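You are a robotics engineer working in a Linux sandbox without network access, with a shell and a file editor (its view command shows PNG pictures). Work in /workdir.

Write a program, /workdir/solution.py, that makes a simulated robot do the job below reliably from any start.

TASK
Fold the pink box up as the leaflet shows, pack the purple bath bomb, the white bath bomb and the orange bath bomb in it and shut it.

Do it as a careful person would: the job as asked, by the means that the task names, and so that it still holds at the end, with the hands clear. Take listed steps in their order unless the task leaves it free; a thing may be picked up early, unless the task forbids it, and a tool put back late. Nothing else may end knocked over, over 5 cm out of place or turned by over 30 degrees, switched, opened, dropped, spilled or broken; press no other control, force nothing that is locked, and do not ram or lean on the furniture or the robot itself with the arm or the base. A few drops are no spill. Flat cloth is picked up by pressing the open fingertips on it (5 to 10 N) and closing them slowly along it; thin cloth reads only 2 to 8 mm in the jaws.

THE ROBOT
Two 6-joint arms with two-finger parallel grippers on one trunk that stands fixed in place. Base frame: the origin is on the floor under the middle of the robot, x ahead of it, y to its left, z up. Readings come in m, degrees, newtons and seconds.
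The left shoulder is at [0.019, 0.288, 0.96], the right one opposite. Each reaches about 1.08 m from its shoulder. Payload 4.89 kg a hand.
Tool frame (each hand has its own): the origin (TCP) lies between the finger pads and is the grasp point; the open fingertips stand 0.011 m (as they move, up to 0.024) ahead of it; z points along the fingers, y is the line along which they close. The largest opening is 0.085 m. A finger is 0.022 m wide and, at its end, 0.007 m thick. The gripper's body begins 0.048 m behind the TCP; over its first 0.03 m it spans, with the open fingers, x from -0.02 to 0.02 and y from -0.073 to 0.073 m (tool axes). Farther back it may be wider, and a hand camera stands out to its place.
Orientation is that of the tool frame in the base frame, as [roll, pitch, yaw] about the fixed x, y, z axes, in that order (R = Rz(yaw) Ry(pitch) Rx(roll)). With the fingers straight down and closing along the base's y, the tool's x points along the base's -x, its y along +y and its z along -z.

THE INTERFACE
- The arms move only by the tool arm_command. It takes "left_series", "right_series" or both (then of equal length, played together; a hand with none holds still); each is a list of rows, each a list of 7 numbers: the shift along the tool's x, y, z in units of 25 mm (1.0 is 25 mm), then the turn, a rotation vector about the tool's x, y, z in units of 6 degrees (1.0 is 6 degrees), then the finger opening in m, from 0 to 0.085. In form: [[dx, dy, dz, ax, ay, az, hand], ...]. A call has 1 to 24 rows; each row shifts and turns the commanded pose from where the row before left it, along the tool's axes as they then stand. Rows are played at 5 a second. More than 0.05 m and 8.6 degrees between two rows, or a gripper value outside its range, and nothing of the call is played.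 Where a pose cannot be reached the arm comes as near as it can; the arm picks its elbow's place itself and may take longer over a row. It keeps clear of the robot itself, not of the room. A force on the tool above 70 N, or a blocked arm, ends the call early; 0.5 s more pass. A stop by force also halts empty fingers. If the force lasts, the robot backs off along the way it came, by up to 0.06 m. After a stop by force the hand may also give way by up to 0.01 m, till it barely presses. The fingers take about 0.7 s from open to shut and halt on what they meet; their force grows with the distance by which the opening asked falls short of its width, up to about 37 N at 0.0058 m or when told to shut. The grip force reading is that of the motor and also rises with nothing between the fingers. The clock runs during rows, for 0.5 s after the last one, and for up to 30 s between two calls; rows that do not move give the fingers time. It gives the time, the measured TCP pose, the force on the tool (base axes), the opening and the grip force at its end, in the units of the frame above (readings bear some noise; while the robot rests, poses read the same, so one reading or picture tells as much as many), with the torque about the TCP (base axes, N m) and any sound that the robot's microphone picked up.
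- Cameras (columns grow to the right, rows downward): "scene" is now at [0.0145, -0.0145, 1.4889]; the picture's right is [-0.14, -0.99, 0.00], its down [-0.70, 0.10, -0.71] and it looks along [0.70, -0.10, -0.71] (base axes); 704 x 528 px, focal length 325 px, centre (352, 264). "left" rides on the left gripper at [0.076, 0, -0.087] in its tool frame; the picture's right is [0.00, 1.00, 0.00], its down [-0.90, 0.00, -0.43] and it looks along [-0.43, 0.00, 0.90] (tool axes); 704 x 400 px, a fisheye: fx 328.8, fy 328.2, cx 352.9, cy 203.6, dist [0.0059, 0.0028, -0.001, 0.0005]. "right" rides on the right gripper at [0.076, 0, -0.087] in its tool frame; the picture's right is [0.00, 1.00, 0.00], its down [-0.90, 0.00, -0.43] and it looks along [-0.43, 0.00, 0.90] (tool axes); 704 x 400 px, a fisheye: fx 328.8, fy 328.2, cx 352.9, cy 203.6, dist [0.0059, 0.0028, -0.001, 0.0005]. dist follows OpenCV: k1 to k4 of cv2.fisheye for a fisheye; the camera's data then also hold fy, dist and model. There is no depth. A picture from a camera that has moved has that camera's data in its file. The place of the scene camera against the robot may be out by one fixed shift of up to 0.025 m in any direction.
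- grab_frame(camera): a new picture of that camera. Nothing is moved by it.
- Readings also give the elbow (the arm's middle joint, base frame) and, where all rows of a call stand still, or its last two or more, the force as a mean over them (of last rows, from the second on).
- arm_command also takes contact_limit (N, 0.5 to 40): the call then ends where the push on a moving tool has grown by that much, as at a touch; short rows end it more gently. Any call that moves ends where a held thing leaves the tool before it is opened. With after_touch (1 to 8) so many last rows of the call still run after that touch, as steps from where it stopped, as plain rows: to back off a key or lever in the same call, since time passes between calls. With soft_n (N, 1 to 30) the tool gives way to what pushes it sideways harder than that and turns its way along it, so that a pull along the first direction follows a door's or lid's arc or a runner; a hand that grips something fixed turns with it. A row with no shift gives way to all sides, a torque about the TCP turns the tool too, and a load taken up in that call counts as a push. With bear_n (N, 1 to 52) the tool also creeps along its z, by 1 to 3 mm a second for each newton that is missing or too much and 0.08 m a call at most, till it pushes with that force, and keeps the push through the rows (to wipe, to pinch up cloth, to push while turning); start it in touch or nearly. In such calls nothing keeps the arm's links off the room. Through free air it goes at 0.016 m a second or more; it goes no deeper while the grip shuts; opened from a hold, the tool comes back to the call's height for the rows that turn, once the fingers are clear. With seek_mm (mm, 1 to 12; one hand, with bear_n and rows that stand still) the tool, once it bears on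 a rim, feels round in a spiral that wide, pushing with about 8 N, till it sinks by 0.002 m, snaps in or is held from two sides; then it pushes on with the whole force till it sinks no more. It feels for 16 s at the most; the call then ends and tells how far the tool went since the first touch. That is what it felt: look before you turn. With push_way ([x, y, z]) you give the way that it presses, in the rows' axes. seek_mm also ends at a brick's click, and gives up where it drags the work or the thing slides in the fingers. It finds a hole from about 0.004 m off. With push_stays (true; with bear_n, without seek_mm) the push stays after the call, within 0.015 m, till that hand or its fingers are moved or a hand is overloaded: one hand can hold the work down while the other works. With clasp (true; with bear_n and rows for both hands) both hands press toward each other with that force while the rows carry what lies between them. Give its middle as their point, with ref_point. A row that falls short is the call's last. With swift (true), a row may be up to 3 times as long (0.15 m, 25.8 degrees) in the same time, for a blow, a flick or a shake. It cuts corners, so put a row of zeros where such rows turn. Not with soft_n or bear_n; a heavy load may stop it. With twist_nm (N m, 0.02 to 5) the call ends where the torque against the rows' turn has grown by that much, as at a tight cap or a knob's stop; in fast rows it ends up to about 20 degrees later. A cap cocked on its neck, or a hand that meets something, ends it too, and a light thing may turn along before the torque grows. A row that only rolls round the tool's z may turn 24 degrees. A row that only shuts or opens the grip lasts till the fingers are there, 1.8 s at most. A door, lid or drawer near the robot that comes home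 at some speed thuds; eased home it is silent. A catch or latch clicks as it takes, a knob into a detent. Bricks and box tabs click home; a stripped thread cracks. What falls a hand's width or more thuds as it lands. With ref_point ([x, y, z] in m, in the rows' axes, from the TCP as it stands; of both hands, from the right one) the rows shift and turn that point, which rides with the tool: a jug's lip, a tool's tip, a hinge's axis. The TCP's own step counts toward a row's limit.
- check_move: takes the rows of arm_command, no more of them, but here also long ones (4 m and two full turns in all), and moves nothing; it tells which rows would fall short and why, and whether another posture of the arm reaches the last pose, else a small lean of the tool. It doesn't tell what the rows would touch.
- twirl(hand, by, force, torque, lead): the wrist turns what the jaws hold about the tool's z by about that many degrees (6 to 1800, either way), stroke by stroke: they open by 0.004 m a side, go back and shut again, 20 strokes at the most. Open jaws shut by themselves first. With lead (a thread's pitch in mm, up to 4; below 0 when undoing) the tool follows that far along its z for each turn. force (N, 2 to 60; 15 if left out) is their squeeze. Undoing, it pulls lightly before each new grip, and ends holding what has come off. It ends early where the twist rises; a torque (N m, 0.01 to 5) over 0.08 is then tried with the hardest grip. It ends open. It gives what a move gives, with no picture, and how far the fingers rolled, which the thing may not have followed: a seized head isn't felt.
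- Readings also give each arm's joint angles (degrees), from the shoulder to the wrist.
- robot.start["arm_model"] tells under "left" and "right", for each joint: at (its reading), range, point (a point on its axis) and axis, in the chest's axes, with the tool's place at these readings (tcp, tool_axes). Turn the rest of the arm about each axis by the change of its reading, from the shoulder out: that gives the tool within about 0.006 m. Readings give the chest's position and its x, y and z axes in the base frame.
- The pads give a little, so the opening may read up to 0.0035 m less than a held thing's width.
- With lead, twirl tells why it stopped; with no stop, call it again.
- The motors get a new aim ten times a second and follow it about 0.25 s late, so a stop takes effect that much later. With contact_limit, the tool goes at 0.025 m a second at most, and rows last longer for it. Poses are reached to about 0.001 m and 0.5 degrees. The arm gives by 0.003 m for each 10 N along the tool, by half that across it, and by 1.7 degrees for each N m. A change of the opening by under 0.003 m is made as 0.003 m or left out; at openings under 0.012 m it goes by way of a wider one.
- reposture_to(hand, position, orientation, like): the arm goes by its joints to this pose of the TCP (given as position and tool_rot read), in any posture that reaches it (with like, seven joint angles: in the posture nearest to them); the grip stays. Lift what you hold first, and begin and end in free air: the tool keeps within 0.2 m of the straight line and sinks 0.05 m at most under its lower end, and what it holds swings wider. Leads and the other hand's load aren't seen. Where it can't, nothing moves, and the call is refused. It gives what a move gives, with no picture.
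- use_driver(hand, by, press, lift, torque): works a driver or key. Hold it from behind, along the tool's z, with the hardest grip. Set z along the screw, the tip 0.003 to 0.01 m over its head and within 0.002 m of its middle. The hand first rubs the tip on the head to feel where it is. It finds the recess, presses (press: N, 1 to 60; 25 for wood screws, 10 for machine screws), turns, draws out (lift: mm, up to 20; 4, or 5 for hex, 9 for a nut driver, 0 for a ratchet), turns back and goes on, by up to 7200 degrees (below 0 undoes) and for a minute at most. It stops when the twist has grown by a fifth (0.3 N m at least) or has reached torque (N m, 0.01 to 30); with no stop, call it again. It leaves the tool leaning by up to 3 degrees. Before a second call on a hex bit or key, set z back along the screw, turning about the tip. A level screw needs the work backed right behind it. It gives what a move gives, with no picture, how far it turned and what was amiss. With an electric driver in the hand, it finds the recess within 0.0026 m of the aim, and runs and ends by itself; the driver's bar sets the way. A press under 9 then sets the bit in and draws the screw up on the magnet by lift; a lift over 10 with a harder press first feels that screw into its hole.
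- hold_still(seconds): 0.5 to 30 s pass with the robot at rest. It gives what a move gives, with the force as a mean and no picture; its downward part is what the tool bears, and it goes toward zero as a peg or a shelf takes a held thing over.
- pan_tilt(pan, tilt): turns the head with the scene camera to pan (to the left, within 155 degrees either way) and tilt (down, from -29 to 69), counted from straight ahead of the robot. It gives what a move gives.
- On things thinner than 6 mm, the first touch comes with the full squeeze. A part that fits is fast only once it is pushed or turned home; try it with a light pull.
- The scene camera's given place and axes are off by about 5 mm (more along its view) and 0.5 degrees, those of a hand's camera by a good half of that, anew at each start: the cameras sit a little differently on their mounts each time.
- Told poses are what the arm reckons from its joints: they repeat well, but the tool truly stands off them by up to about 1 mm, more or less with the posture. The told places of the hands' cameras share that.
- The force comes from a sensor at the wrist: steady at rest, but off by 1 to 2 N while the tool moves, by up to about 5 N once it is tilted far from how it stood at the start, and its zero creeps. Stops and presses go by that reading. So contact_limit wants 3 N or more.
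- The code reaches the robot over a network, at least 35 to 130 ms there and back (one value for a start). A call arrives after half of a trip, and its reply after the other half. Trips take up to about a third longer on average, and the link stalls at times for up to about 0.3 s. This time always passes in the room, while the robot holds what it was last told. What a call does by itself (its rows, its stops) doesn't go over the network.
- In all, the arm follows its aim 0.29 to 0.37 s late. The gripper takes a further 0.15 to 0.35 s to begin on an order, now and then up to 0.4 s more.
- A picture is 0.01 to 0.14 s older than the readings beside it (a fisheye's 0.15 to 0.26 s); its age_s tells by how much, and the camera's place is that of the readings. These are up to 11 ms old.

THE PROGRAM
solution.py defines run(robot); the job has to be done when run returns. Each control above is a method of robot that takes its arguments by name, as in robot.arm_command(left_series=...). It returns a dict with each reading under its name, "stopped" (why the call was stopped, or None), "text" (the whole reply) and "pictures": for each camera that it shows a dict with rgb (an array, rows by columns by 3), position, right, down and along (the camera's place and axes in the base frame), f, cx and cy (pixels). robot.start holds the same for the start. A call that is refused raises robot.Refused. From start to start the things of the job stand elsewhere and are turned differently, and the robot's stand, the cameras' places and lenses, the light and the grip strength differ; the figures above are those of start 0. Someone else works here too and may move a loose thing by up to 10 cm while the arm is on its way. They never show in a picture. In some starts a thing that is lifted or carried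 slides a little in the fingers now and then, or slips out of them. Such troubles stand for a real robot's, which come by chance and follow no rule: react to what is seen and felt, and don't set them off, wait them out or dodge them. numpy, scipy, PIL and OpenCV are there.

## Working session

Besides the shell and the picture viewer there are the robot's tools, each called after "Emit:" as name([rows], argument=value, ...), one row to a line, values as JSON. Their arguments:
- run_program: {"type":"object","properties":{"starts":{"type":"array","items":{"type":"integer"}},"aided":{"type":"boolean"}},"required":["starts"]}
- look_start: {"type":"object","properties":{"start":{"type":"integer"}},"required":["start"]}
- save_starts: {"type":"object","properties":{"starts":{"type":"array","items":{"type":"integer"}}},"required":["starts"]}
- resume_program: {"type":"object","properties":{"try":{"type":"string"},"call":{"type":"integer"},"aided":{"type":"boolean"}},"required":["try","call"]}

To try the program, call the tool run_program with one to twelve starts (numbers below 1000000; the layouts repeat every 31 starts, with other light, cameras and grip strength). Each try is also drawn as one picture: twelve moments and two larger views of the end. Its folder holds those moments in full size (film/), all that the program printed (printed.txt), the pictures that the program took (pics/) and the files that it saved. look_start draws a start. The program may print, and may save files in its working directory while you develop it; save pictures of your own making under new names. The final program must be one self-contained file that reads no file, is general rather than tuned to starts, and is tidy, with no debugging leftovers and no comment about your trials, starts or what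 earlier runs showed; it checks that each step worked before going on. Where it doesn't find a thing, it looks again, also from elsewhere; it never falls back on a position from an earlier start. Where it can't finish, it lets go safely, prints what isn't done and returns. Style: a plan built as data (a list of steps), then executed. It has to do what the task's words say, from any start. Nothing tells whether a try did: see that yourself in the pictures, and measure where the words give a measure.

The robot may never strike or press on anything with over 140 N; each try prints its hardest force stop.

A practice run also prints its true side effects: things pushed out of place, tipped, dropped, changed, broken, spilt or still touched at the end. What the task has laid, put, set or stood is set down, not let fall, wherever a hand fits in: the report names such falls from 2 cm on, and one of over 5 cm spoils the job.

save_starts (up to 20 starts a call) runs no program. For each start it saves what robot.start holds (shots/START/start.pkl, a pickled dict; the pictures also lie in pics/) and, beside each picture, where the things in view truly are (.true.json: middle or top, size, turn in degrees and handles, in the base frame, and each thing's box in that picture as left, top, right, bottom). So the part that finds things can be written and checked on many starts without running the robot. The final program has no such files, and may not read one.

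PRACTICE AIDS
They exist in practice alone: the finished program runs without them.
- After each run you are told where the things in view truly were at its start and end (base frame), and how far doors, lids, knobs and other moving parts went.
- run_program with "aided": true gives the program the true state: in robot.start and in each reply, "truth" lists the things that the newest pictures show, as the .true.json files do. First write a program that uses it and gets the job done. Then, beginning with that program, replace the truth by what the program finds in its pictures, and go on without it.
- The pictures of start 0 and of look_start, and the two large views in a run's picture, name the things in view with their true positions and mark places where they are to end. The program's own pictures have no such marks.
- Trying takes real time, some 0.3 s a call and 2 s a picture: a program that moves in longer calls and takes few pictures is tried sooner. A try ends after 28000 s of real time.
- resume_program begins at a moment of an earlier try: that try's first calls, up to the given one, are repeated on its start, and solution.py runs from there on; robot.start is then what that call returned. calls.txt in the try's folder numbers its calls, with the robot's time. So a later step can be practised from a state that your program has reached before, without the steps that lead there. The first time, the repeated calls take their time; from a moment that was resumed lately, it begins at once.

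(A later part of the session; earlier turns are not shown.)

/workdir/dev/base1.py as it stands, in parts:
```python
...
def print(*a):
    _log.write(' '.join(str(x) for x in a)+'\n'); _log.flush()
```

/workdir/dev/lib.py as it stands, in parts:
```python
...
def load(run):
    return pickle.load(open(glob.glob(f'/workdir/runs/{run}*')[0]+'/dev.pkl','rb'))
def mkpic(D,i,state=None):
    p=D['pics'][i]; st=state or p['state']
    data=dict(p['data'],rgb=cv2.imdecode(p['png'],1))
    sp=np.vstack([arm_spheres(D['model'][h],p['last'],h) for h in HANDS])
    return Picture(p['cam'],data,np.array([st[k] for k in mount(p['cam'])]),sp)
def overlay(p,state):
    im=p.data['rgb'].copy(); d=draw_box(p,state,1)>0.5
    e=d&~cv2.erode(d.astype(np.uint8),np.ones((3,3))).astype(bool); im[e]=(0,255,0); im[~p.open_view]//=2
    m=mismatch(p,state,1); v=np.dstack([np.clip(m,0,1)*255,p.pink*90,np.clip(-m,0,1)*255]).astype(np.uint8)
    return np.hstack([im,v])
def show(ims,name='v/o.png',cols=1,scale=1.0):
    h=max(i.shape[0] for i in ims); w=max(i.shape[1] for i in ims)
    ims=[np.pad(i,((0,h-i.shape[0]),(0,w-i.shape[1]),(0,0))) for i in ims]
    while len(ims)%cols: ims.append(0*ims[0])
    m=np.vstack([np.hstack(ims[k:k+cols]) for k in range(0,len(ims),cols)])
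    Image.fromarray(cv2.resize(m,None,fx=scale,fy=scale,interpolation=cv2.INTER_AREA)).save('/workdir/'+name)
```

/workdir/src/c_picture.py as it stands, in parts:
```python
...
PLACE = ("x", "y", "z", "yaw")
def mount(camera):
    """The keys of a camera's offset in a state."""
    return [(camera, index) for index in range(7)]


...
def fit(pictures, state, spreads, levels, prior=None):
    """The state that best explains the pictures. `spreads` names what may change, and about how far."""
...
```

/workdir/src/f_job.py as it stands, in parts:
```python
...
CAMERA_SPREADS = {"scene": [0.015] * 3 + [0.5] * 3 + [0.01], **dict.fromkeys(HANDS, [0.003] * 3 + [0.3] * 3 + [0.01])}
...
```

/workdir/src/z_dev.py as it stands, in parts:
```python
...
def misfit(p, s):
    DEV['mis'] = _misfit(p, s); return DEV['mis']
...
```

Emit:
run_program(starts=[38,41,42,43,44,45,46,47,49,50,51,52], aided=true)

```text
start 38: the program ran to its end; ended at 211 s after 101 calls; force stops 0; side effects: none; picture: runs/059_start38/film.png
truly, at the start (base frame, m): pink box middle [0.77, 0.081, 0.741], turned 17.0 degrees; purple bath bomb middle [0.727, -0.254, 0.75], turned 58.0 degrees; pink box inside top [0.77, 0.083, 0.743], turned 17.0 degrees; white bath bomb middle [0.859, -0.249, 0.751], turned -96.0 degrees; orange bath bomb middle [0.924, -0.17, 0.75], turned -6.0 degrees; pink box left lid wing middle [0.614, 0.267, 0.741], turned to 0.0 degrees (shut 90.0, open 0.0); pink box lid middle [0.707, 0.291, 0.741], turned to 0.0 degrees (shut 90.0, open 0.0); pink box lid flap middle [0.678, 0.389, 0.741], turned to 0.0 degrees (shut 90.0, open 0.0); pink box left back ear middle [0.636, 0.157, 0.741], turned to 0.0 degrees (shut 90.0, open 0.0); pink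 box back wall middle [0.738, 0.189, 0.741], turned to -0.0 degrees (shut 90.0, open 0.0); pink box right lid wing middle [0.799, 0.322, 0.741], turned to 0.0 degrees (shut 90.0, open 0.0); pink box right back ear middle [0.841, 0.219, 0.741], turned to 0.0 degrees (shut 90.0, open 0.0); pink box left side middle [0.667, 0.05, 0.741], turned to -0.0 degrees (shut 90.0, open 0.0); pink box left front ear middle [0.7, -0.057, 0.741], turned to -0.0 degrees (shut 90.0, open 0.0); pink box right side middle [0.873, 0.112, 0.741], turned to -0.0 degrees (shut 90.0, open 0.0); pink box inner wall middle [0.818, -0.082, 0.741], turned to -0.0 degrees (shut 90.0, open 0.0)
truly, at the end (base frame, m): pink box middle [0.77, 0.081, 0.741], turned 17.0 degrees; purple bath bomb middle [0.727, -0.254, 0.75], turned 58.0 degrees; pink box inside top [0.77, 0.082, 0.743], turned 17.0 degrees; white bath bomb middle [0.859, -0.249, 0.751], turned -96.0 degrees; orange bath bomb middle [0.924, -0.17, 0.75], turned -6.0 degrees; pink box left lid wing middle [0.614, 0.266, 0.741], turned to 0.0 degrees (shut 90.0, open 0.0); pink box lid flap middle [0.679, 0.389, 0.741], turned to 0.0 degrees (shut 90.0, open 0.0); pink box lid middle [0.708, 0.291, 0.741], turned to -0.0 degrees (shut 90.0, open 0.0); pink box left back ear middle [0.636, 0.157, 0.742], turned to 0.0 degrees (shut 90.0, open 0.0); pink box right lid wing middle [0.8, 0.322, 0.741], turned to 0.0 degrees (shut 90.0, open 0.0); pink box back wall middle [0.738, 0.188, 0.741], turned to 0.0 degrees (shut 90.0, open 0.0)
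truly, parts that move: pink box left lid wing turns from 90 (shut) to 0 (open) degrees: 0 at the start, 0 to 0 on the way, 0 at the end; pink box lid turns from 90 (shut) to 0 (open) degrees: 0 at the start, 0 to 0 on the way, -0 at the end; pink box lid flap turns from 90 (shut) to 0 (open) degrees: 0 at the start, 0 to 0 on the way, 0 at the end; pink box left back ear turns from 90 (shut) to 0 (open) degrees: 0 at the start, 0 to 0 on the way, 0 at the end; pink box back wall turns from 90 (shut) to 0 (open) degrees: -0 at the start, -0 to -0 on the way, 0 at the end; pink box right lid wing turns from 90 (shut) to 0 (open) degrees: 0 at the start, 0 to 0 on the way, 0 at the end; pink box right back ear turns from 90 (shut) to 0 (open) degrees: 0 at the start, 0 to 0 on the way, 0 at the end; pink box left side turns from 90 (shut) to 0 (open) degrees: -0 at the start, -0 to -0 on the way, 0 at the end
Stopped: the pictures of the blank do not agree. Not done: find the blank and the bath bombs, fold up the near side, fold up the far side, fold in the far back ear, fold in the near back ear, fold in the far front ear, fold in the near front ear, prise up the inner wall, roll the front wall over and lock it, crease the near wing, fold up the far wing, fold up the flap, pack the purple bath bomb, pack the white bath bomb, pack the orange bath bomb, prise up the lid, shut the lid.

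start 41: the program ran to its end; ended at 667 s after 268 calls; force stops 0; side effects: none; picture: runs/059_start41/film.png
truly, at the start (base frame, m): pink box middle [0.724, 0.169, 0.741], turned 12.0 degrees; purple bath bomb middle [0.798, -0.347, 0.75], turned -81.0 degrees; pink box inside top [0.724, 0.17, 0.743], turned 12.0 degrees; white bath bomb middle [0.812, -0.123, 0.751], turned -112.0 degrees; orange bath bomb middle [1.031, -0.076, 0.75], turned 29.0 degrees; pink box left side middle [0.619, 0.147, 0.741], turned to -0.0 degrees (shut 90.0, open 0.0); pink box left back ear middle [0.597, 0.256, 0.741], turned to 0.0 degrees (shut 90.0, open 0.0); pink box left front ear middle [0.642, 0.037, 0.741], turned to -0.0 degrees (shut 90.0, open 0.0); pink box back wall middle [0.701, 0.278, 0.741], turned to -0.0 degrees (shut 90.0, open 0.0); pink box left lid wing middle [0.584, 0.367, 0.741], turned to 0.0 degrees (shut 90.0, open 0.0); pink box front wall middle [0.747, 0.059, 0.741], turned to -0.0 degrees (shut 90.0, open 0.0); pink box wall top middle [0.753, 0.03, 0.741], turned to -0.0 degrees (shut 90.0, open 0.0); pink box lid middle [0.68, 0.383, 0.741], turned to 0.0 degrees (shut 90.0, open 0.0); pink box inner wall middle [0.759, 0.002, 0.741], turned to -0.0 degrees (shut 90.0, open 0.0); pink box right side middle [0.829, 0.19, 0.741], turned to -0.0 degrees (shut 90.0, open 0.0)
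truly, at the end (base frame, m): pink box inside top [0.696, 0.148, 0.743], turned 5.0 degrees; pink box left back ear middle [0.636, 0.225, 0.767], turned to 89.9 degrees (shut 90.0, open 0.0); pink box back wall middle [0.688, 0.232, 0.767], turned to 90.4 degrees (shut 90.0, open 0.0); pink box lid middle [0.695, 0.151, 0.789], turned to 92.1 degrees (shut 90.0, open 0.0); pink box left lid wing middle [0.618, 0.142, 0.769], turned to 87.9 degrees (shut 90.0, open 0.0); pink box left side middle [0.614, 0.139, 0.767], turned to 89.5 degrees (shut 90.0, open 0.0)
truly, parts that move: pink box left side turns from 90 (shut) to 0 (open) degrees: -0 at the start, -0 to 148.5 on the way, 89.5 at the end; pink box left back ear turns from 90 (shut) to 0 (open) degrees: 0 at the start, -35.3 to 154.1 on the way, 89.9 at the end; pink box left front ear turns from 90 (shut) to 0 (open) degrees: -0 at the start, -35.4 to 156.9 on the way, 89.6 at the end; pink box back wall turns from 90 (shut) to 0 (open) degrees: -0 at the start, -2.3 to 90.5 on the way, 90.4 at the end; pink box left lid wing turns from 90 (shut) to 0 (open) degrees: 0 at the start, 0 to 100.2 on the way, 87.9 at the end; pink box front wall turns from 90 (shut) to 0 (open) degrees: -0 at the start, -0.4 to 90.5 on the way, 89.5 at the end; pink box wall top turns from 90 (shut) to 0 (open) degrees: -0 at the start, -0.3 to 83.7 on the way, 82 at the end; pink box lid turns from 90 (shut) to 0 (open) degrees: 0 at the start, -0.4 to 92.1 on the way, 92.1 at the end
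The box is folded, packed and shut.

start 42: the program ran to its end; ended at 726 s after 289 calls; force stops 1, the hardest at 70 N; side effects: none; picture: runs/059_start42/film.png
truly, at the start (base frame, m): pink box middle [0.748, 0.088, 0.741], turned -6.0 degrees; purple bath bomb middle [0.782, -0.209, 0.75], turned -96.0 degrees; pink box inside top [0.748, 0.089, 0.743], turned -6.0 degrees; white bath bomb middle [0.961, -0.151, 0.751], turned 79.0 degrees; orange bath bomb middle [0.663, -0.204, 0.75], turned -48.0 degrees; pink box left back ear middle [0.654, 0.21, 0.741], turned to 0.0 degrees (shut 90.0, open 0.0); pink box left lid wing middle [0.676, 0.32, 0.741], turned to 0.0 degrees (shut 90.0, open 0.0); pink box left side middle [0.641, 0.099, 0.741], turned to -0.0 degrees (shut 90.0, open 0.0); pink box back wall middle [0.76, 0.199, 0.741], turned to -0.0 degrees (shut 90.0, open 0.0); pink box lid middle [0.772, 0.306, 0.741], turned to 0.0 degrees (shut 90.0, open 0.0); pink box lid flap middle [0.783, 0.408, 0.741], turned to 0.0 degrees (shut 90.0, open 0.0); pink box right lid wing middle [0.868, 0.299, 0.741], turned to 0.0 degrees (shut 90.0, open 0.0); pink box right back ear middle [0.866, 0.187, 0.741], turned to 0.0 degrees (shut 90.0, open 0.0); pink box left front ear middle [0.629, -0.012, 0.741], turned to -0.0 degrees (shut 90.0, open 0.0); pink box right side middle [0.854, 0.076, 0.741], turned to -0.0 degrees (shut 90.0, open 0.0); pink box front wall middle [0.736, -0.024, 0.741], turned to -0.0 degrees (shut 90.0, open 0.0)
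truly, at the end (base frame, m): pink box inside top [0.688, 0.066, 0.743], turned 1.0 degrees; pink box left back ear middle [0.633, 0.146, 0.767], turned to 89.9 degrees (shut 90.0, open 0.0); pink box back wall middle [0.686, 0.15, 0.767], turned to 90.4 degrees (shut 90.0, open 0.0)
truly, parts that move: pink box left back ear turns from 90 (shut) to 0 (open) degrees: 0 at the start, -32.8 to 152.1 on the way, 89.9 at the end; pink box left lid wing turns from 90 (shut) to 0 (open) degrees: 0 at the start, 0 to 104.4 on the way, 87.9 at the end; pink box left side turns from 90 (shut) to 0 (open) degrees: -0 at the start, -0 to 147.9 on the way, 89.5 at the end; pink box back wall turns from 90 (shut) to 0 (open) degrees: -0 at the start, -0.2 to 90.5 on the way, 90.4 at the end; pink box lid turns from 90 (shut) to 0 (open) degrees: 0 at the start, -0.4 to 92.1 on the way, 92.1 at the end; pink box lid flap turns from 90 (shut) to 0 (open) degrees: 0 at the start, 0 to 165 on the way, 98.5 at the end; pink box right lid wing turns from 90 (shut) to 0 (open) degrees: 0 at the start, 0 to 153.6 on the way, 90.5 at the end; pink box right back ear turns from 90 (shut) to 0 (open) degrees: 0 at the start, -27.9 to 148.2 on the way, 85.5 at the end
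The box is folded, packed and shut.

start 43: the program ran to its end; ended at 685 s after 273 calls; force stops 0; side effects: none; picture: runs/059_start43/film.png
truly, at the start (base frame, m): pink box middle [0.818, 0.075, 0.741], turned 4.0 degrees; purple bath bomb middle [0.703, -0.199, 0.75], turned 158.0 degrees; pink box inside top [0.817, 0.077, 0.743], turned 4.0 degrees; white bath bomb middle [0.9, -0.244, 0.751], turned -12.0 degrees; orange bath bomb middle [0.946, -0.17, 0.75], turned -176.0 degrees; pink box left back ear middle [0.704, 0.18, 0.741], turned to 0.0 degrees (shut 90.0, open 0.0); pink box left side middle [0.711, 0.068, 0.741], turned to -0.0 degrees (shut 90.0, open 0.0); pink box left lid wing middle [0.707, 0.291, 0.741], turned to 0.0 degrees (shut 90.0, open 0.0); pink box left front ear middle [0.718, -0.044, 0.741], turned to -0.0 degrees (shut 90.0, open 0.0); pink box back wall middle [0.81, 0.187, 0.741], turned to -0.0 degrees (shut 90.0, open 0.0); pink box lid middle [0.804, 0.294, 0.741], turned to 0.0 degrees (shut 90.0, open 0.0)
truly, at the end (base frame, m): pink box inside top [0.752, 0.073, 0.743], turned 3.0 degrees; pink box left back ear middle [0.695, 0.152, 0.767], turned to 89.8 degrees (shut 90.0, open 0.0); pink box back wall middle [0.748, 0.158, 0.767], turned to 90.3 degrees (shut 90.0, open 0.0)
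truly, parts that move: pink box left back ear turns from 90 (shut) to 0 (open) degrees: 0 at the start, -36 to 151.3 on the way, 89.8 at the end; pink box left side turns from 90 (shut) to 0 (open) degrees: -0 at the start, -0 to 148.6 on the way, 89.5 at the end; pink box left lid wing turns from 90 (shut) to 0 (open) degrees: 0 at the start, 0 to 100.8 on the way, 87.9 at the end; pink box left front ear turns from 90 (shut) to 0 (open) degrees: -0 at the start, -36.1 to 156.5 on the way, 89.6 at the end; pink box back wall turns from 90 (shut) to 0 (open) degrees: -0 at the start, -0.2 to 90.5 on the way, 90.3 at the end; pink box lid turns from 90 (shut) to 0 (open) degrees: 0 at the start, -0.4 to 92.3 on the way, 92.3 at the end; pink box lid flap turns from 90 (shut) to 0 (open) degrees: 0 at the start, 0 to 166.9 on the way, 99.7 at the end; pink box right back ear turns from 90 (shut) to 0 (open) degrees: 0 at the start, -27 to 148 on the way, 85.6 at the end
The box is folded, packed and shut.

start 44: the program ran to its end; ended at 645 s after 248 calls; force stops 0; side effects: none; picture: runs/059_start44/film.png
truly, at the start (base frame, m): pink box middle [0.751, 0.161, 0.741], turned -12.0 degrees; purple bath bomb middle [0.733, -0.116, 0.75], turned 61.0 degrees; pink box inside top [0.752, 0.162, 0.743], turned -12.0 degrees; white bath bomb middle [0.822, -0.1, 0.751], turned -15.0 degrees; orange bath bomb middle [0.917, -0.19, 0.75], turned 178.0 degrees; pink box left lid wing middle [0.705, 0.399, 0.741], turned to 0.0 degrees (shut 90.0, open 0.0); pink box lid middle [0.799, 0.375, 0.741], turned to 0.0 degrees (shut 90.0, open 0.0); pink box left back ear middle [0.671, 0.293, 0.741], turned to 0.0 degrees (shut 90.0, open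 0.0); pink box back wall middle [0.776, 0.27, 0.741], turned to -0.0 degrees (shut 90.0, open 0.0); pink box lid flap middle [0.821, 0.475, 0.741], turned to 0.0 degrees (shut 90.0, open 0.0); pink box right lid wing middle [0.894, 0.357, 0.741], turned to 0.0 degrees (shut 90.0, open 0.0); pink box left side middle [0.647, 0.184, 0.741], turned to -0.0 degrees (shut 90.0, open 0.0); pink box right back ear middle [0.88, 0.247, 0.741], turned to 0.0 degrees (shut 90.0, open 0.0); pink box right side middle [0.856, 0.138, 0.741], turned to -0.0 degrees (shut 90.0, open 0.0); pink box left front ear middle [0.622, 0.074, 0.741], turned to -0.0 degrees (shut 90.0, open 0.0); pink box front wall middle [0.727, 0.051, 0.741], turned to -0.0 degrees (shut 90.0, open 0.0)
truly, at the end (base frame, m): pink box inside top [0.735, 0.09, 0.743], turned 0.0 degrees; pink box left back ear middle [0.683, 0.172, 0.767], turned to 89.9 degrees (shut 90.0, open 0.0); pink box back wall middle [0.736, 0.175, 0.767], turned to 90.4 degrees (shut 90.0, open 0.0)
truly, parts that move: pink box left lid wing turns from 90 (shut) to 0 (open) degrees: 0 at the start, 0 to 104.6 on the way, 87.9 at the end; pink box lid turns from 90 (shut) to 0 (open) degrees: 0 at the start, -0.4 to 92.1 on the way, 92.1 at the end; pink box left back ear turns from 90 (shut) to 0 (open) degrees: 0 at the start, -37.5 to 151.9 on the way, 89.9 at the end; pink box back wall turns from 90 (shut) to 0 (open) degrees: -0 at the start, -0.4 to 90.5 on the way, 90.4 at the end; pink box lid flap turns from 90 (shut) to 0 (open) degrees: 0 at the start, 0 to 165.4 on the way, 98.8 at the end; pink box right lid wing turns from 90 (shut) to 0 (open) degrees: 0 at the start, 0 to 154.6 on the way, 92.1 at the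 end; pink box left side turns from 90 (shut) to 0 (open) degrees: -0 at the start, -0 to 149 on the way, 89.5 at the end; pink box right back ear turns from 90 (shut) to 0 (open) degrees: 0 at the start, -26.9 to 150.9 on the way, 87.3 at the end
The box is folded, packed and shut.

start 45: the program ran to its end; ended at 725 s after 309 calls; force stops 0; side effects: none; picture: runs/059_start45/film.png
truly, at the start (base frame, m): pink box middle [0.794, 0.028, 0.741], turned -11.0 degrees; purple bath bomb middle [0.941, -0.247, 0.75], turned -114.0 degrees; pink box inside top [0.794, 0.03, 0.743], turned -11.0 degrees; white bath bomb middle [0.837, -0.309, 0.751], turned -56.0 degrees; orange bath bomb middle [0.992, -0.067, 0.75], turned 179.0 degrees; pink box left side middle [0.689, 0.048, 0.741], turned to -0.0 degrees (shut 90.0, open 0.0); pink box left back ear middle [0.71, 0.158, 0.741], turned to 0.0 degrees (shut 90.0, open 0.0); pink box left front ear middle [0.667, -0.062, 0.741], turned to -0.0 degrees (shut 90.0, open 0.0); pink box left lid wing middle [0.741, 0.265, 0.741], turned to 0.0 degrees (shut 90.0, open 0.0); pink box inner wall middle [0.761, -0.139, 0.741], turned to -0.0 degrees (shut 90.0, open 0.0); pink box back wall middle [0.815, 0.138, 0.741], turned to -0.0 degrees (shut 90.0, open 0.0); pink box wall top middle [0.767, -0.111, 0.741], turned to -0.0 degrees (shut 90.0, open 0.0); pink box front wall middle [0.772, -0.082, 0.741], turned to -0.0 degrees (shut 90.0, open 0.0); pink box lid middle [0.836, 0.243, 0.741], turned to 0.0 degrees (shut 90.0, open 0.0)
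truly, at the end (base frame, m): pink box inside top [0.743, 0.048, 0.743], turned 0.0 degrees; pink box left back ear middle [0.69, 0.13, 0.767], turned to 89.8 degrees (shut 90.0, open 0.0); pink box back wall middle [0.743, 0.133, 0.767], turned to 90.3 degrees (shut 90.0, open 0.0)
truly, parts that move: pink box left side turns from 90 (shut) to 0 (open) degrees: -0 at the start, -0 to 149.2 on the way, 89.5 at the end; pink box left back ear turns from 90 (shut) to 0 (open) degrees: 0 at the start, -38.5 to 152.4 on the way, 89.8 at the end; pink box left front ear turns from 90 (shut) to 0 (open) degrees: -0 at the start, -38.5 to 156 on the way, 89.6 at the end; pink box left lid wing turns from 90 (shut) to 0 (open) degrees: 0 at the start, 0 to 100.7 on the way, 87.9 at the end; pink box inner wall turns from 90 (shut) to 0 (open) degrees: -0 at the start, -0 to 136.2 on the way, 98.2 at the end; pink box back wall turns from 90 (shut) to 0 (open) degrees: -0 at the start, -0.2 to 90.5 on the way, 90.3 at the end; pink box wall top turns from 90 (shut) to 0 (open) degrees: -0 at the start, -0.2 to 82.8 on the way, 80.9 at the end; pink box front wall turns from 90 (shut) to 0 (open) degrees: -0 at the start, -0.4 to 90.6 on the way, 89.5 at the end
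The box is folded, packed and shut.

start 46: the program ran to its end; ended at 664 s after 260 calls; force stops 0; side effects: none; picture: runs/059_start46/film.png
truly, at the start (base frame, m): pink box middle [0.744, 0.109, 0.741], turned 15.0 degrees; purple bath bomb middle [0.743, -0.152, 0.75], turned 74.0 degrees; pink box inside top [0.744, 0.111, 0.743], turned 15.0 degrees; white bath bomb middle [0.938, -0.202, 0.751], turned 56.0 degrees; orange bath bomb middle [0.987, -0.1, 0.75], turned 127.0 degrees; pink box left lid wing middle [0.594, 0.3, 0.741], turned to 0.0 degrees (shut 90.0, open 0.0); pink box left back ear middle [0.612, 0.191, 0.741], turned to 0.0 degrees (shut 90.0, open 0.0); pink box lid middle [0.689, 0.322, 0.741], turned to -0.0 degrees (shut 90.0, open 0.0); pink box back wall middle [0.716, 0.218, 0.741], turned to -0.0 degrees (shut 90.0, open 0.0); pink box lid flap middle [0.663, 0.421, 0.741], turned to 0.0 degrees (shut 90.0, open 0.0); pink box left side middle [0.641, 0.082, 0.741], turned to -0.0 degrees (shut 90.0, open 0.0); pink box right lid wing middle [0.782, 0.349, 0.741], turned to 0.0 degrees (shut 90.0, open 0.0); pink box right back ear middle [0.819, 0.245, 0.741], turned to 0.0 degrees (shut 90.0, open 0.0); pink box right side middle [0.848, 0.137, 0.741], turned to -0.0 degrees (shut 90.0, open 0.0); pink box left front ear middle [0.669, -0.026, 0.741], turned to -0.0 degrees (shut 90.0, open 0.0); pink box inner wall middle [0.787, -0.055, 0.741], turned to -0.0 degrees (shut 90.0, open 0.0)
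truly, at the end (base frame, m): pink box inside top [0.736, 0.086, 0.743], turned 0.0 degrees; pink box left back ear middle [0.683, 0.168, 0.767], turned to 90.0 degrees (shut 90.0, open 0.0); pink box back wall middle [0.736, 0.171, 0.767], turned to 90.4 degrees (shut 90.0, open 0.0); pink box left lid wing middle [0.658, 0.087, 0.769], turned to 87.9 degrees (shut 90.0, open 0.0); pink box left side middle [0.654, 0.085, 0.767], turned to 89.5 degrees (shut 90.0, open 0.0); pink box lid middle [0.736, 0.089, 0.789], turned to 92.2 degrees (shut 90.0, open 0.0)
truly, parts that move: pink box left lid wing turns from 90 (shut) to 0 (open) degrees: 0 at the start, 0 to 104.5 on the way, 87.9 at the end; pink box left back ear turns from 90 (shut) to 0 (open) degrees: 0 at the start, -40.4 to 153.8 on the way, 90 at the end; pink box lid turns from 90 (shut) to 0 (open) degrees: -0 at the start, -0.4 to 92.2 on the way, 92.2 at the end; pink box back wall turns from 90 (shut) to 0 (open) degrees: -0 at the start, -0.2 to 90.4 on the way, 90.4 at the end; pink box lid flap turns from 90 (shut) to 0 (open) degrees: 0 at the start, 0 to 167.1 on the way, 99.9 at the end; pink box left side turns from 90 (shut) to 0 (open) degrees: -0 at the start, -0 to 149.7 on the way, 89.5 at the end; pink box right lid wing turns from 90 (shut) to 0 (open) degrees: 0 at the start, 0 to 155.6 on the way, 92.7 at the end; pink box right back ear turns from 90 (shut) to 0 (open) degrees: 0 at the start, -27.9 to 150.4 on the way, 89.9 at the end
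The box is folded, packed and shut.

start 47: the program ran to its end; ended at 685 s after 282 calls; force stops 0; side effects: none; picture: runs/059_start47/film.png
truly, at the start (base frame, m): pink box middle [0.816, 0.159, 0.741], turned -7.0 degrees; purple bath bomb middle [0.677, -0.168, 0.75], turned -170.0 degrees; pink box inside top [0.817, 0.161, 0.743], turned -7.0 degrees; white bath bomb middle [0.764, -0.14, 0.751], turned 59.0 degrees; orange bath bomb middle [0.943, -0.099, 0.75], turned -33.0 degrees; pink box left back ear middle [0.724, 0.284, 0.741], turned to 0.0 degrees (shut 90.0, open 0.0); pink box left side middle [0.71, 0.173, 0.741], turned to -0.0 degrees (shut 90.0, open 0.0); pink box left lid wing middle [0.748, 0.392, 0.741], turned to 0.0 degrees (shut 90.0, open 0.0); pink box back wall middle [0.83, 0.271, 0.741], turned to -0.0 degrees (shut 90.0, open 0.0); pink box lid middle [0.843, 0.377, 0.741], turned to 0.0 degrees (shut 90.0, open 0.0); pink box left front ear middle [0.696, 0.061, 0.741], turned to -0.0 degrees (shut 90.0, open 0.0); pink box right back ear middle [0.936, 0.257, 0.741], turned to 0.0 degrees (shut 90.0, open 0.0); pink box lid flap middle [0.856, 0.479, 0.741], turned to 0.0 degrees (shut 90.0, open 0.0); pink box right lid wing middle [0.94, 0.368, 0.741], turned to 0.0 degrees (shut 90.0, open 0.0); pink box front wall middle [0.803, 0.048, 0.741], turned to -0.0 degrees (shut 90.0, open 0.0); pink box right side middle [0.923, 0.146, 0.741], turned to -0.0 degrees (shut 90.0, open 0.0)
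truly, at the end (base frame, m): pink box inside top [0.728, 0.127, 0.743], turned -1.0 degrees; pink box left back ear middle [0.677, 0.209, 0.767], turned to 89.9 degrees (shut 90.0, open 0.0); pink box back wall middle [0.73, 0.212, 0.767], turned to 90.4 degrees (shut 90.0, open 0.0); pink box left lid wing middle [0.651, 0.129, 0.769], turned to 87.9 degrees (shut 90.0, open 0.0); pink box left side middle [0.647, 0.127, 0.767], turned to 89.5 degrees (shut 90.0, open 0.0); pink box lid middle [0.728, 0.13, 0.789], turned to 92.1 degrees (shut 90.0, open 0.0)
truly, parts that move: pink box left back ear turns from 90 (shut) to 0 (open) degrees: 0 at the start, -39.3 to 153.2 on the way, 89.9 at the end; pink box left side turns from 90 (shut) to 0 (open) degrees: -0 at the start, -0 to 149.4 on the way, 89.5 at the end; pink box left lid wing turns from 90 (shut) to 0 (open) degrees: 0 at the start, 0 to 101.6 on the way, 87.9 at the end; pink box back wall turns from 90 (shut) to 0 (open) degrees: -0 at the start, -2.4 to 90.5 on the way, 90.4 at the end; pink box lid turns from 90 (shut) to 0 (open) degrees: 0 at the start, -0.4 to 92.1 on the way, 92.1 at the end; pink box left front ear turns from 90 (shut) to 0 (open) degrees: -0 at the start, -39.4 to 155.4 on the way, 89.6 at the end; pink box right back ear turns from 90 (shut) to 0 (open) degrees: 0 at the start, -27.9 to 150.2 on the way, 89.9 at the end; pink box lid flap turns from 90 (shut) to 0 (open) degrees: 0 at the start, 0 to 166.3 on the way, 99.5 at the end
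The box is folded, packed and shut.

start 49: the program ran to its end; ended at 695 s after 272 calls; force stops 0; side effects: none; picture: runs/059_start49/film.png
truly, at the start (base frame, m): pink box middle [0.772, 0.1, 0.741], turned -11.0 degrees; purple bath bomb middle [0.935, -0.133, 0.75], turned 13.0 degrees; pink box inside top [0.772, 0.102, 0.743], turned -11.0 degrees; white bath bomb middle [0.68, -0.22, 0.751], turned -55.0 degrees; orange bath bomb middle [0.778, -0.24, 0.75], turned -51.0 degrees; pink box left side middle [0.667, 0.121, 0.741], turned to -0.0 degrees (shut 90.0, open 0.0); pink box left front ear middle [0.645, 0.011, 0.741], turned to -0.0 degrees (shut 90.0, open 0.0); pink box left back ear middle [0.689, 0.231, 0.741], turned to 0.0 degrees (shut 90.0, open 0.0); pink box front wall middle [0.75, -0.01, 0.741], turned to -0.0 degrees (shut 90.0, open 0.0); pink box wall top middle [0.744, -0.038, 0.741], turned to -0.0 degrees (shut 90.0, open 0.0); pink box inner wall middle [0.739, -0.066, 0.741], turned to -0.0 degrees (shut 90.0, open 0.0); pink box back wall middle [0.794, 0.21, 0.741], turned to -0.0 degrees (shut 90.0, open 0.0); pink box left lid wing middle [0.721, 0.337, 0.741], turned to 0.0 degrees (shut 90.0, open 0.0); pink box right side middle [0.877, 0.079, 0.741], turned to -0.0 degrees (shut 90.0, open 0.0); pink box lid middle [0.815, 0.315, 0.741], turned to 0.0 degrees (shut 90.0, open 0.0); pink box right front ear middle [0.855, -0.031, 0.741], turned to -0.0 degrees (shut 90.0, open 0.0)
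truly, at the end (base frame, m): pink box inside top [0.725, 0.05, 0.743], turned 0.0 degrees; pink box left back ear middle [0.672, 0.131, 0.767], turned to 89.9 degrees (shut 90.0, open 0.0); pink box back wall middle [0.725, 0.135, 0.767], turned to 90.3 degrees (shut 90.0, open 0.0)
truly, parts that move: pink box left side turns from 90 (shut) to 0 (open) degrees: -0 at the start, -0 to 148.3 on the way, 89.5 at the end; pink box left front ear turns from 90 (shut) to 0 (open) degrees: -0 at the start, -34.6 to 156.8 on the way, 89.6 at the end; pink box left back ear turns from 90 (shut) to 0 (open) degrees: 0 at the start, -34.5 to 153.2 on the way, 89.9 at the end; pink box front wall turns from 90 (shut) to 0 (open) degrees: -0 at the start, -0.6 to 90.6 on the way, 89.5 at the end; pink box wall top turns from 90 (shut) to 0 (open) degrees: -0 at the start, -0.3 to 82.4 on the way, 81.4 at the end; pink box inner wall turns from 90 (shut) to 0 (open) degrees: -0 at the start, -0 to 136.7 on the way, 97.7 at the end; pink box back wall turns from 90 (shut) to 0 (open) degrees: -0 at the start, -0.2 to 90.5 on the way, 90.3 at the end; pink box left lid wing turns from 90 (shut) to 0 (open) degrees: 0 at the start, 0 to 102 on the way, 87.9 at the end
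The box is folded, packed and shut.

start 50: the program ran to its end; ended at 215 s after 101 calls; force stops 0; side effects: none; picture: runs/059_start50/film.png
truly, at the start (base frame, m): pink box middle [0.783, 0.106, 0.741], turned -33.0 degrees; purple bath bomb middle [0.814, -0.211, 0.75], turned -100.0 degrees; pink box inside top [0.784, 0.107, 0.743], turned -33.0 degrees; white bath bomb middle [0.953, -0.046, 0.751], turned -176.0 degrees; orange bath bomb middle [0.964, 0.025, 0.75], turned 163.0 degrees; pink box left side middle [0.694, 0.165, 0.741], turned to -0.0 degrees (shut 90.0, open 0.0); pink box inner wall middle [0.69, -0.036, 0.741], turned to -0.0 degrees (shut 90.0, open 0.0); pink box left back ear middle [0.755, 0.258, 0.741], turned to 0.0 degrees (shut 90.0, open 0.0); pink box left front ear middle [0.632, 0.071, 0.741], turned to -0.0 degrees (shut 90.0, open 0.0); pink box wall top middle [0.705, -0.012, 0.741], turned to -0.0 degrees (shut 90.0, open 0.0); pink box front wall middle [0.721, 0.012, 0.741], turned to -0.0 degrees (shut 90.0, open 0.0); pink box right front ear middle [0.81, -0.047, 0.741], turned to -0.0 degrees (shut 90.0, open 0.0); pink box left lid wing middle [0.825, 0.345, 0.741], turned to 0.0 degrees (shut 90.0, open 0.0); pink box back wall middle [0.845, 0.199, 0.741], turned to -0.0 degrees (shut 90.0, open 0.0); pink box lid middle [0.904, 0.289, 0.741], turned to 0.0 degrees (shut 90.0, open 0.0); pink box right side middle [0.872, 0.047, 0.741], turned to -0.0 degrees (shut 90.0, open 0.0)
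truly, at the end (base frame, m): pink box middle [0.784, 0.106, 0.741], turned -33.0 degrees; purple bath bomb middle [0.814, -0.211, 0.75], turned -100.0 degrees; pink box inside top [0.785, 0.107, 0.743], turned -33.0 degrees; white bath bomb middle [0.953, -0.046, 0.751], turned -176.0 degrees; orange bath bomb middle [0.964, 0.025, 0.75], turned 163.0 degrees; pink box left back ear middle [0.756, 0.258, 0.742], turned to 0.0 degrees (shut 90.0, open 0.0); pink box left side middle [0.694, 0.165, 0.742], turned to 0.0 degrees (shut 90.0, open 0.0); pink box left lid wing middle [0.826, 0.345, 0.741], turned to 0.0 degrees (shut 90.0, open 0.0); pink box left front ear middle [0.633, 0.071, 0.742], turned to -0.0 degrees (shut 90.0, open 0.0); pink box back wall middle [0.846, 0.199, 0.741], turned to 0.0 degrees (shut 90.0, open 0.0)
truly, parts that move: pink box left side turns from 90 (shut) to 0 (open) degrees: -0 at the start, -0 to -0 on the way, 0 at the end; pink box inner wall turns from 90 (shut) to 0 (open) degrees: -0 at the start, -0 to -0 on the way, 0 at the end; pink box left back ear turns from 90 (shut) to 0 (open) degrees: 0 at the start, 0 to 0 on the way, 0 at the end; pink box left front ear turns from 90 (shut) to 0 (open) degrees: -0 at the start, -0 to -0 on the way, -0 at the end; pink box wall top turns from 90 (shut) to 0 (open) degrees: -0 at the start, -0 to -0 on the way, -0 at the end; pink box front wall turns from 90 (shut) to 0 (open) degrees: -0 at the start, -0 to -0 on the way, -0 at the end; pink box right front ear turns from 90 (shut) to 0 (open) degrees: -0 at the start, -0 to -0 on the way, -0 at the end; pink box left lid wing turns from 90 (shut) to 0 (open) degrees: 0 at the start, 0 to 0 on the way, 0 at the end
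Stopped: the pictures of the blank do not agree. Not done: find the blank and the bath bombs, fold up the near side, fold up the far side, fold in the far back ear, fold in the near back ear, fold in the far front ear, fold in the near front ear, prise up the inner wall, roll the front wall over and lock it, crease the near wing, fold up the far wing, fold up the flap, pack the purple bath bomb, pack the white bath bomb, pack the orange bath bomb, prise up the lid, shut the lid.

start 51: the program ran to its end; ended at 713 s after 292 calls; force stops 0; side effects: none; picture: runs/059_start51/film.png
truly, at the start (base frame, m): pink box middle [0.742, 0.291, 0.741], turned 35.0 degrees; purple bath bomb middle [0.807, -0.135, 0.75], turned -132.0 degrees; pink box inside top [0.741, 0.292, 0.743], turned 35.0 degrees; white bath bomb middle [1.043, -0.058, 0.751], turned -31.0 degrees; orange bath bomb middle [0.885, 0.031, 0.75], turned -72.0 degrees; pink box left back ear middle [0.59, 0.321, 0.741], turned to 0.0 degrees (shut 90.0, open 0.0); pink box back wall middle [0.677, 0.383, 0.741], turned to -0.0 degrees (shut 90.0, open 0.0); pink box left lid wing middle [0.534, 0.417, 0.741], turned to 0.0 degrees (shut 90.0, open 0.0); pink box lid middle [0.616, 0.47, 0.741], turned to -0.0 degrees (shut 90.0, open 0.0); pink box left side middle [0.654, 0.229, 0.741], turned to 0.0 degrees (shut 90.0, open 0.0); pink box right back ear middle [0.765, 0.444, 0.741], turned to 0.0 degrees (shut 90.0, open 0.0); pink box right lid wing middle [0.693, 0.529, 0.741], turned to 0.0 degrees (shut 90.0, open 0.0); pink box lid flap middle [0.557, 0.554, 0.741], turned to 0.0 degrees (shut 90.0, open 0.0); pink box right side middle [0.829, 0.352, 0.741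], turned to -0.0 degrees (shut 90.0, open 0.0); pink box left front ear middle [0.719, 0.137, 0.741], turned to -0.0 degrees (shut 90.0, open 0.0); pink box front wall middle [0.806, 0.199, 0.741], turned to -0.0 degrees (shut 90.0, open 0.0)
truly, at the end (base frame, m): pink box inside top [0.686, 0.13, 0.743], turned -4.0 degrees; pink box left back ear middle [0.639, 0.215, 0.767], turned to 90.0 degrees (shut 90.0, open 0.0); pink box back wall middle [0.692, 0.214, 0.767], turned to 90.5 degrees (shut 90.0, open 0.0); pink box left lid wing middle [0.608, 0.136, 0.769], turned to 87.9 degrees (shut 90.0, open 0.0); pink box left side middle [0.604, 0.134, 0.767], turned to 89.5 degrees (shut 90.0, open 0.0); pink box lid middle [0.686, 0.133, 0.789], turned to 92.3 degrees (shut 90.0, open 0.0)
truly, parts that move: pink box left back ear turns from 90 (shut) to 0 (open) degrees: 0 at the start, -40.3 to 152.1 on the way, 90 at the end; pink box back wall turns from 90 (shut) to 0 (open) degrees: -0 at the start, -0.2 to 90.5 on the way, 90.5 at the end; pink box left lid wing turns from 90 (shut) to 0 (open) degrees: 0 at the start, 0 to 102 on the way, 87.9 at the end; pink box lid turns from 90 (shut) to 0 (open) degrees: -0 at the start, -0.4 to 92.3 on the way, 92.3 at the end; pink box left side turns from 90 (shut) to 0 (open) degrees: 0 at the start, 0 to 149.7 on the way, 89.5 at the end; pink box right back ear turns from 90 (shut) to 0 (open) degrees: 0 at the start, -27.9 to 151.7 on the way, 90 at the end; pink box right lid wing turns from 90 (shut) to 0 (open) degrees: 0 at the start, 0 to 155.8 on the way, 88.1 at the end; pink box lid flap turns from 90 (shut) to 0 (open) degrees: 0 at the start, 0 to 165.4 on the way, 102.5 at the end
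The box is folded, packed and shut.

start 52: the program ran to its end; ended at 690 s after 270 calls; force stops 0; side effects: none; picture: runs/059_start52/film.png
truly, at the start (base frame, m): pink box middle [0.779, 0.152, 0.741], turned -9.0 degrees; purple bath bomb middle [0.654, -0.177, 0.75], turned 92.0 degrees; pink box inside top [0.779, 0.153, 0.743], turned -9.0 degrees; white bath bomb middle [0.767, -0.27, 0.751], turned -20.0 degrees; orange bath bomb middle [0.866, -0.154, 0.75], turned -177.0 degrees; pink box inner wall middle [0.752, -0.016, 0.741], turned to -0.0 degrees (shut 90.0, open 0.0); pink box wall top middle [0.757, 0.012, 0.741], turned to -0.0 degrees (shut 90.0, open 0.0); pink box left side middle [0.673, 0.168, 0.741], turned to -0.0 degrees (shut 90.0, open 0.0); pink box left front ear middle [0.656, 0.057, 0.741], turned to -0.0 degrees (shut 90.0, open 0.0); pink box left back ear middle [0.691, 0.279, 0.741], turned to 0.0 degrees (shut 90.0, open 0.0); pink box front wall middle [0.761, 0.041, 0.741], turned to -0.0 degrees (shut 90.0, open 0.0); pink box right front ear middle [0.867, 0.024, 0.741], turned to -0.0 degrees (shut 90.0, open 0.0); pink box left lid wing middle [0.718, 0.386, 0.741], turned to 0.0 degrees (shut 90.0, open 0.0); pink box back wall middle [0.796, 0.262, 0.741], turned to -0.0 degrees (shut 90.0, open 0.0)
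truly, at the end (base frame, m): pink box inside top [0.71, 0.141, 0.743], turned -3.0 degrees; pink box left back ear middle [0.661, 0.226, 0.767], turned to 89.8 degrees (shut 90.0, open 0.0); pink box back wall middle [0.714, 0.226, 0.767], turned to 90.3 degrees (shut 90.0, open 0.0); pink box left lid wing middle [0.632, 0.146, 0.769], turned to 87.9 degrees (shut 90.0, open 0.0); pink box left side middle [0.628, 0.144, 0.767], turned to 89.5 degrees (shut 90.0, open 0.0); pink box lid middle [0.71, 0.144, 0.789], turned to 92.2 degrees (shut 90.0, open 0.0)
truly, parts that move: pink box inner wall turns from 90 (shut) to 0 (open) degrees: -0 at the start, -0 to 135.8 on the way, 97.4 at the end; pink box wall top turns from 90 (shut) to 0 (open) degrees: -0 at the start, -0.3 to 82.3 on the way, 81.7 at the end; pink box left side turns from 90 (shut) to 0 (open) degrees: -0 at the start, -0 to 148.9 on the way, 89.5 at the end; pink box left front ear turns from 90 (shut) to 0 (open) degrees: -0 at the start, -37.1 to 155.7 on the way, 89.6 at the end; pink box left back ear turns from 90 (shut) to 0 (open) degrees: 0 at the start, -37.1 to 151.9 on the way, 89.8 at the end; pink box front wall turns from 90 (shut) to 0 (open) degrees: -0 at the start, -0.5 to 90.6 on the way, 89.5 at the end; pink box right front ear turns from 90 (shut) to 0 (open) degrees: -0 at the start, -27.9 to 159 on the way, 89.6 at the end; pink box left lid wing turns from 90 (shut) to 0 (open) degrees: 0 at the start, 0 to 102.1 on the way, 87.9 at the end
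The box is folded, packed and shut.
```

```bash
cd /workdir; ./sm 59 | grep -v "see left BAD" | cut -c1-170
```

```text
#### 059_start38 Stopped: the pictures of the blank do not agree. Not done: find the blank and the bath bombs, fold up the near
   0  (call 0) !! Trouble the pictures of the blank do not agree
   0  (call 21) !! Trouble the pictures of the blank do not agree
   0  (call 41) !! Trouble the pictures of the blank do not agree
   0  (call 61) !! Trouble the pictures of the blank do not agree
   0  (call 81) !! Trouble the pictures of the blank do not agree
   211s == end real 370s {'nw': 0.0, 'fw': 0.0, 'flap': 0.0, 'nbe': 0.0, 'BW': 0.0, 'lid': -0.0}
#### 059_start41 The box is folded, packed and shut.
   1  (call 22)  * slide to [0.6942 0.148  0.7397] 0.0
   668s == end real 1003s {'ns': 89.5, 'nw': 87.9, 'nbe': 89.9, 'fbe': 89.9, 'BW': 90.4, 'lid': 92.1}
#### 059_start42 The box is folded, packed and shut.
   1  (call 22)  * slide to [0.6977 0.0669 0.7394] 0.0
   1  (call 22)  * slide to [0.6977 0.0669 0.7394] 0.0
   5  (call 90) !! Trouble stopped in row 12 (right hand): the force on the tool passed its limit at 70 N (the readings are from after the stop); the commanded pose i
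   726s == end real 1085s {'nbe': 89.9, 'BW': 90.4}
#### 059_start43 The box is folded, packed and shut.
   1  (call 22)  * slide to [0.757  0.0761 0.7398] 0.3
   1  (call 22)  * slide to [0.757  0.0761 0.7398] 0.3
   685s == end real 1036s {'nbe': 89.8, 'BW': 90.3}
#### 059_start44 The box is folded, packed and shut.
   9  (call 123)  * drag to [0.7358 0.0908 0.7396] 0.0
   645s == end real 976s {'nbe': 89.9, 'BW': 90.4}
#### 059_start45 The box is folded, packed and shut.
   1  (call 22)  * slide to [0.7436 0.0476 0.7397] -0.0
   1  (call 22)  * slide to [0.7436 0.0476 0.7397] 0.0
   1  (call 22)  * slide to [0.7436 0.0476 0.7397] -0.0
   9  (call 153) !! Retry the near wing slipped off the finger
   10 (call 184) !! Retry the far wing slipped off the finger
   724s == end real 1114s {'nbe': 89.8, 'BW': 90.3}
#### 059_start46 The box is folded, packed and shut.
   9  (call 125)  * drag to [0.7376 0.0867 0.7393] 0.2
   664s == end real 1028s {'ns': 89.5, 'nw': 87.9, 'nbe': 90.0, 'fbe': 89.9, 'BW': 90.4, 'lid': 92.2}
#### 059_start47 The box is folded, packed and shut.
   1  (call 22)  * slide to [0.7158 0.1181 0.7397] -0.0
   9  (call 136) !! Retry the near wing slipped off the finger
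   685s == end real 1048s {'ns': 89.5, 'nw': 87.9, 'nbe': 89.9, 'fbe': 89.9, 'BW': 90.4, 'lid': 92.1}
#### 059_start49 The box is folded, packed and shut.
   1  (call 22)  * slide to [0.7316 0.0497 0.7393] -0.2
   1  (call 22)  * slide to [0.7316 0.0497 0.7393] -0.2
   695s == end real 1087s {'nbe': 89.9, 'BW': 90.3}
#### 059_start50 Stopped: the pictures of the blank do not agree. Not done: find the blank and the bath bombs, fold up the near
   0  (call 0) !! Trouble the pictures of the blank do not agree
   0  (call 21) !! Trouble the pictures of the blank do not agree
   0  (call 41) !! Trouble the pictures of the blank do not agree
   0  (call 61) !! Trouble the pictures of the blank do not agree
   0  (call 81) !! Trouble the pictures of the blank do not agree
   215s == end real 370s {'ns': 0.0, 'nw': 0.0, 'nbe': 0.0, 'nfe': -0.0, 'BW': 0.0}
#### 059_start51 The box is folded, packed and shut.
   1  (call 22)  * slide to [0.6917 0.13   0.7398] -5.0
   1  (call 22)  * slide to [0.6917 0.13   0.7398] -5.0
   1  (call 22)  * slide to [0.6917 0.13   0.7398] -5.0
   713s == end real 1030s {'ns': 89.5, 'nw': 87.9, 'nbe': 90.0, 'fbe': 90.0, 'BW': 90.5, 'lid': 92.3}
#### 059_start52 The box is folded, packed and shut.
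   1  (call 22)  * slide to [0.6991 0.1407 0.7398] -0.3
   9  (call 132) !! Retry the near wing slipped off the finger
   10 (call 167) !! Retry the far wing slipped off the finger
   690s == end real 1032s {'ns': 89.5, 'nw': 87.9, 'nbe': 89.8, 'fbe': 89.8, 'BW': 90.3, 'lid': 92.2}
```

```bash
cd /workdir; cat > dev/os.py <<'E'
exec(open('/workdir/dev/lib.py').read())
# survey refit
ims=[]
for run in sys.argv[1:]:
    D=load(run); P=D['pics']; idx=[i for i in range(len(P)) if P[i]['call']<=21][1:]
    pics=[mkpic(D,i) for i in idx]; st=P[idx[-1]]['state']
    spreads=dict(x=0.02,y=0.02,yaw=3)
    for c,s in CAMERA_SPREADS.items(): spreads.update(zip(mount(c),s))
    told={k:v if k in PLACE else 0.0 for k,v in st.items()}
    s=fit(pics,st,spreads,(8,4,4,2,2,1,1,1),told); m=[misfit(p,s) for p in pics]
    print(run,np.round(m,3),[round(s[k],4) for k in PLACE],P[idx[-1]]['frame'])
    for i in np.argsort(m)[::-1][:2]: ims.append(overlay(pics[i],s))
show(ims,scale=0.8)
E
python3 dev/os.py 059_start38 059_start50; ./lg 059_start42 90 112 | cut -c1-250
```

```text
059_start38 [0.    0.    0.    0.    0.    0.    0.013] [np.float64(0.7699), np.float64(0.0808), np.float64(0.7398), np.float64(16.794)] (np.float64(0.7700303892415988), np.float64(0.08095415146605953), np.float64(0.74), 16.61213725376011)
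059_start50 [0.    0.    0.    0.    0.    0.    0.026] [np.float64(0.7819), np.float64(0.1059), np.float64(0.7392), np.float64(-33.1085)] (np.float64(0.7829750399823925), np.float64(0.1059205942341741), np.float64(0.74), -33.616740287363726)
#### /workdir/runs/059_start42
== 5 fold in the far front ear (call 90, real 395s)
  91 233s travel<park l[-136.7 292.8 360.8] F[0.4 -0.5 0.0] g0
  92 235s release<hold r[-2.7 -2.4 13.4] F[-3.0 0.6 0.1] g0
  93 237s travel<press r[-0.7 -176.9 74.6] F[-2.2 0.8 -0.1] g0
  94 240s press<hold r[-0.7 -175.3 12.4] F[-2.5 0.5 0.0] g0
  95 242s press<hold r[-0.6 -175.4 4.3] F[-11.4 0.4 35.9] g0
  96 243s press<hold r[-0.6 -175.4 4.4] F[-6.9 1.2 39.5] g0
  97 246s view<look l[9.7 0.3 181.0] F[0.3 0.3 0.3] g0
 * see left ok mis0.000 @(0.697,0.066,0.7394,0.2) err[-1.0 -0.8 -0.6]0.05 ns:87 fs:87 nbe:87/88 nfe:-15 fbe:85/86 ffe:-14/-13 cpu0.3
  99 250s travel<travel l[146.6 -117.3 40.3] F[0.9 0.7 1.0] g12
  100 252s lower<fold_ear l[146.4 -117.6 12.1] F[0.8 0.6 0.6] g12
  101 256s fold_ear<action l[94.2 -124.9 18.4] F[1.6 -0.4 1.1] g60 fs:92 ffe:65
  102 259s fold_ear<action l[70.3 -63.3 21.4] F[6.1 -3.4 0.5] g35 ffe:140
  103 265s fold_ear<action l[75.1 -61.8 22.5] F[3.2 0.9 2.6] g21 box[-2.0 1.2]0.8 ffe:158
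  104 268s fold_ear<action l[69.5 -110.3 46.1] F[1.3 0.7 0.0] g35 r[1.6 -174.1 5.3] F[-3.3 0.1 5.1] g0 box[-2.6 0.8]1.1 fs:88 ffe:91 stopped in row 12 (right hand): the force on the tool passed its limit at 70 N (the readings are from after the stop)
!! Trouble stopped in row 12 (right hand): the force on the tool passed its limit at 70 N (the readings are from after the stop)
 * recover
  105 272s travel<park l[-137.7 293.7 360.3] F[0.7 -0.4 -0.2] g0 box[-2.2 1.2]1.0
  106 275s travel<park r[-140.5 -422.7 360.4] F[-0.5 0.1 0.0] g0 box[-2.6 1.0]0.9
 * bombs p[76 -276]e[-6 2] w[262 -222]e[-1 0] o[-36 -271]e[0 -0]
  108 280s view<look l[12.0 51.3 182.4] F[0.6 -0.0 0.3] g0
 * see left ok mis0.000 @(0.694,0.067,0.7394,1.3) err[-0.7 -0.3 -0.6]0.06 ns:87 fs:87 nbe:87/88 nfe:-14/-15 fbe:85 ffe:91 cpu0.5
 * bombs p[75 -274]e[-7 4] w[261 -224]e[-1 0] o[-37 -267]e[0 3]
== 5 fold in the far front ear (call 109, real 479s)
  110 283s travel<park l[-127.3 296.1 360.5] F[0.3 -0.4 0.3] g0
  111 286s travel<press r[-1.3 -176.7 73.2] F[-2.7 0.4 0.8] g0
  112 289s press<hold r[0.3 -176.7 12.6] F[-2.1 0.2 0.1] g0
```

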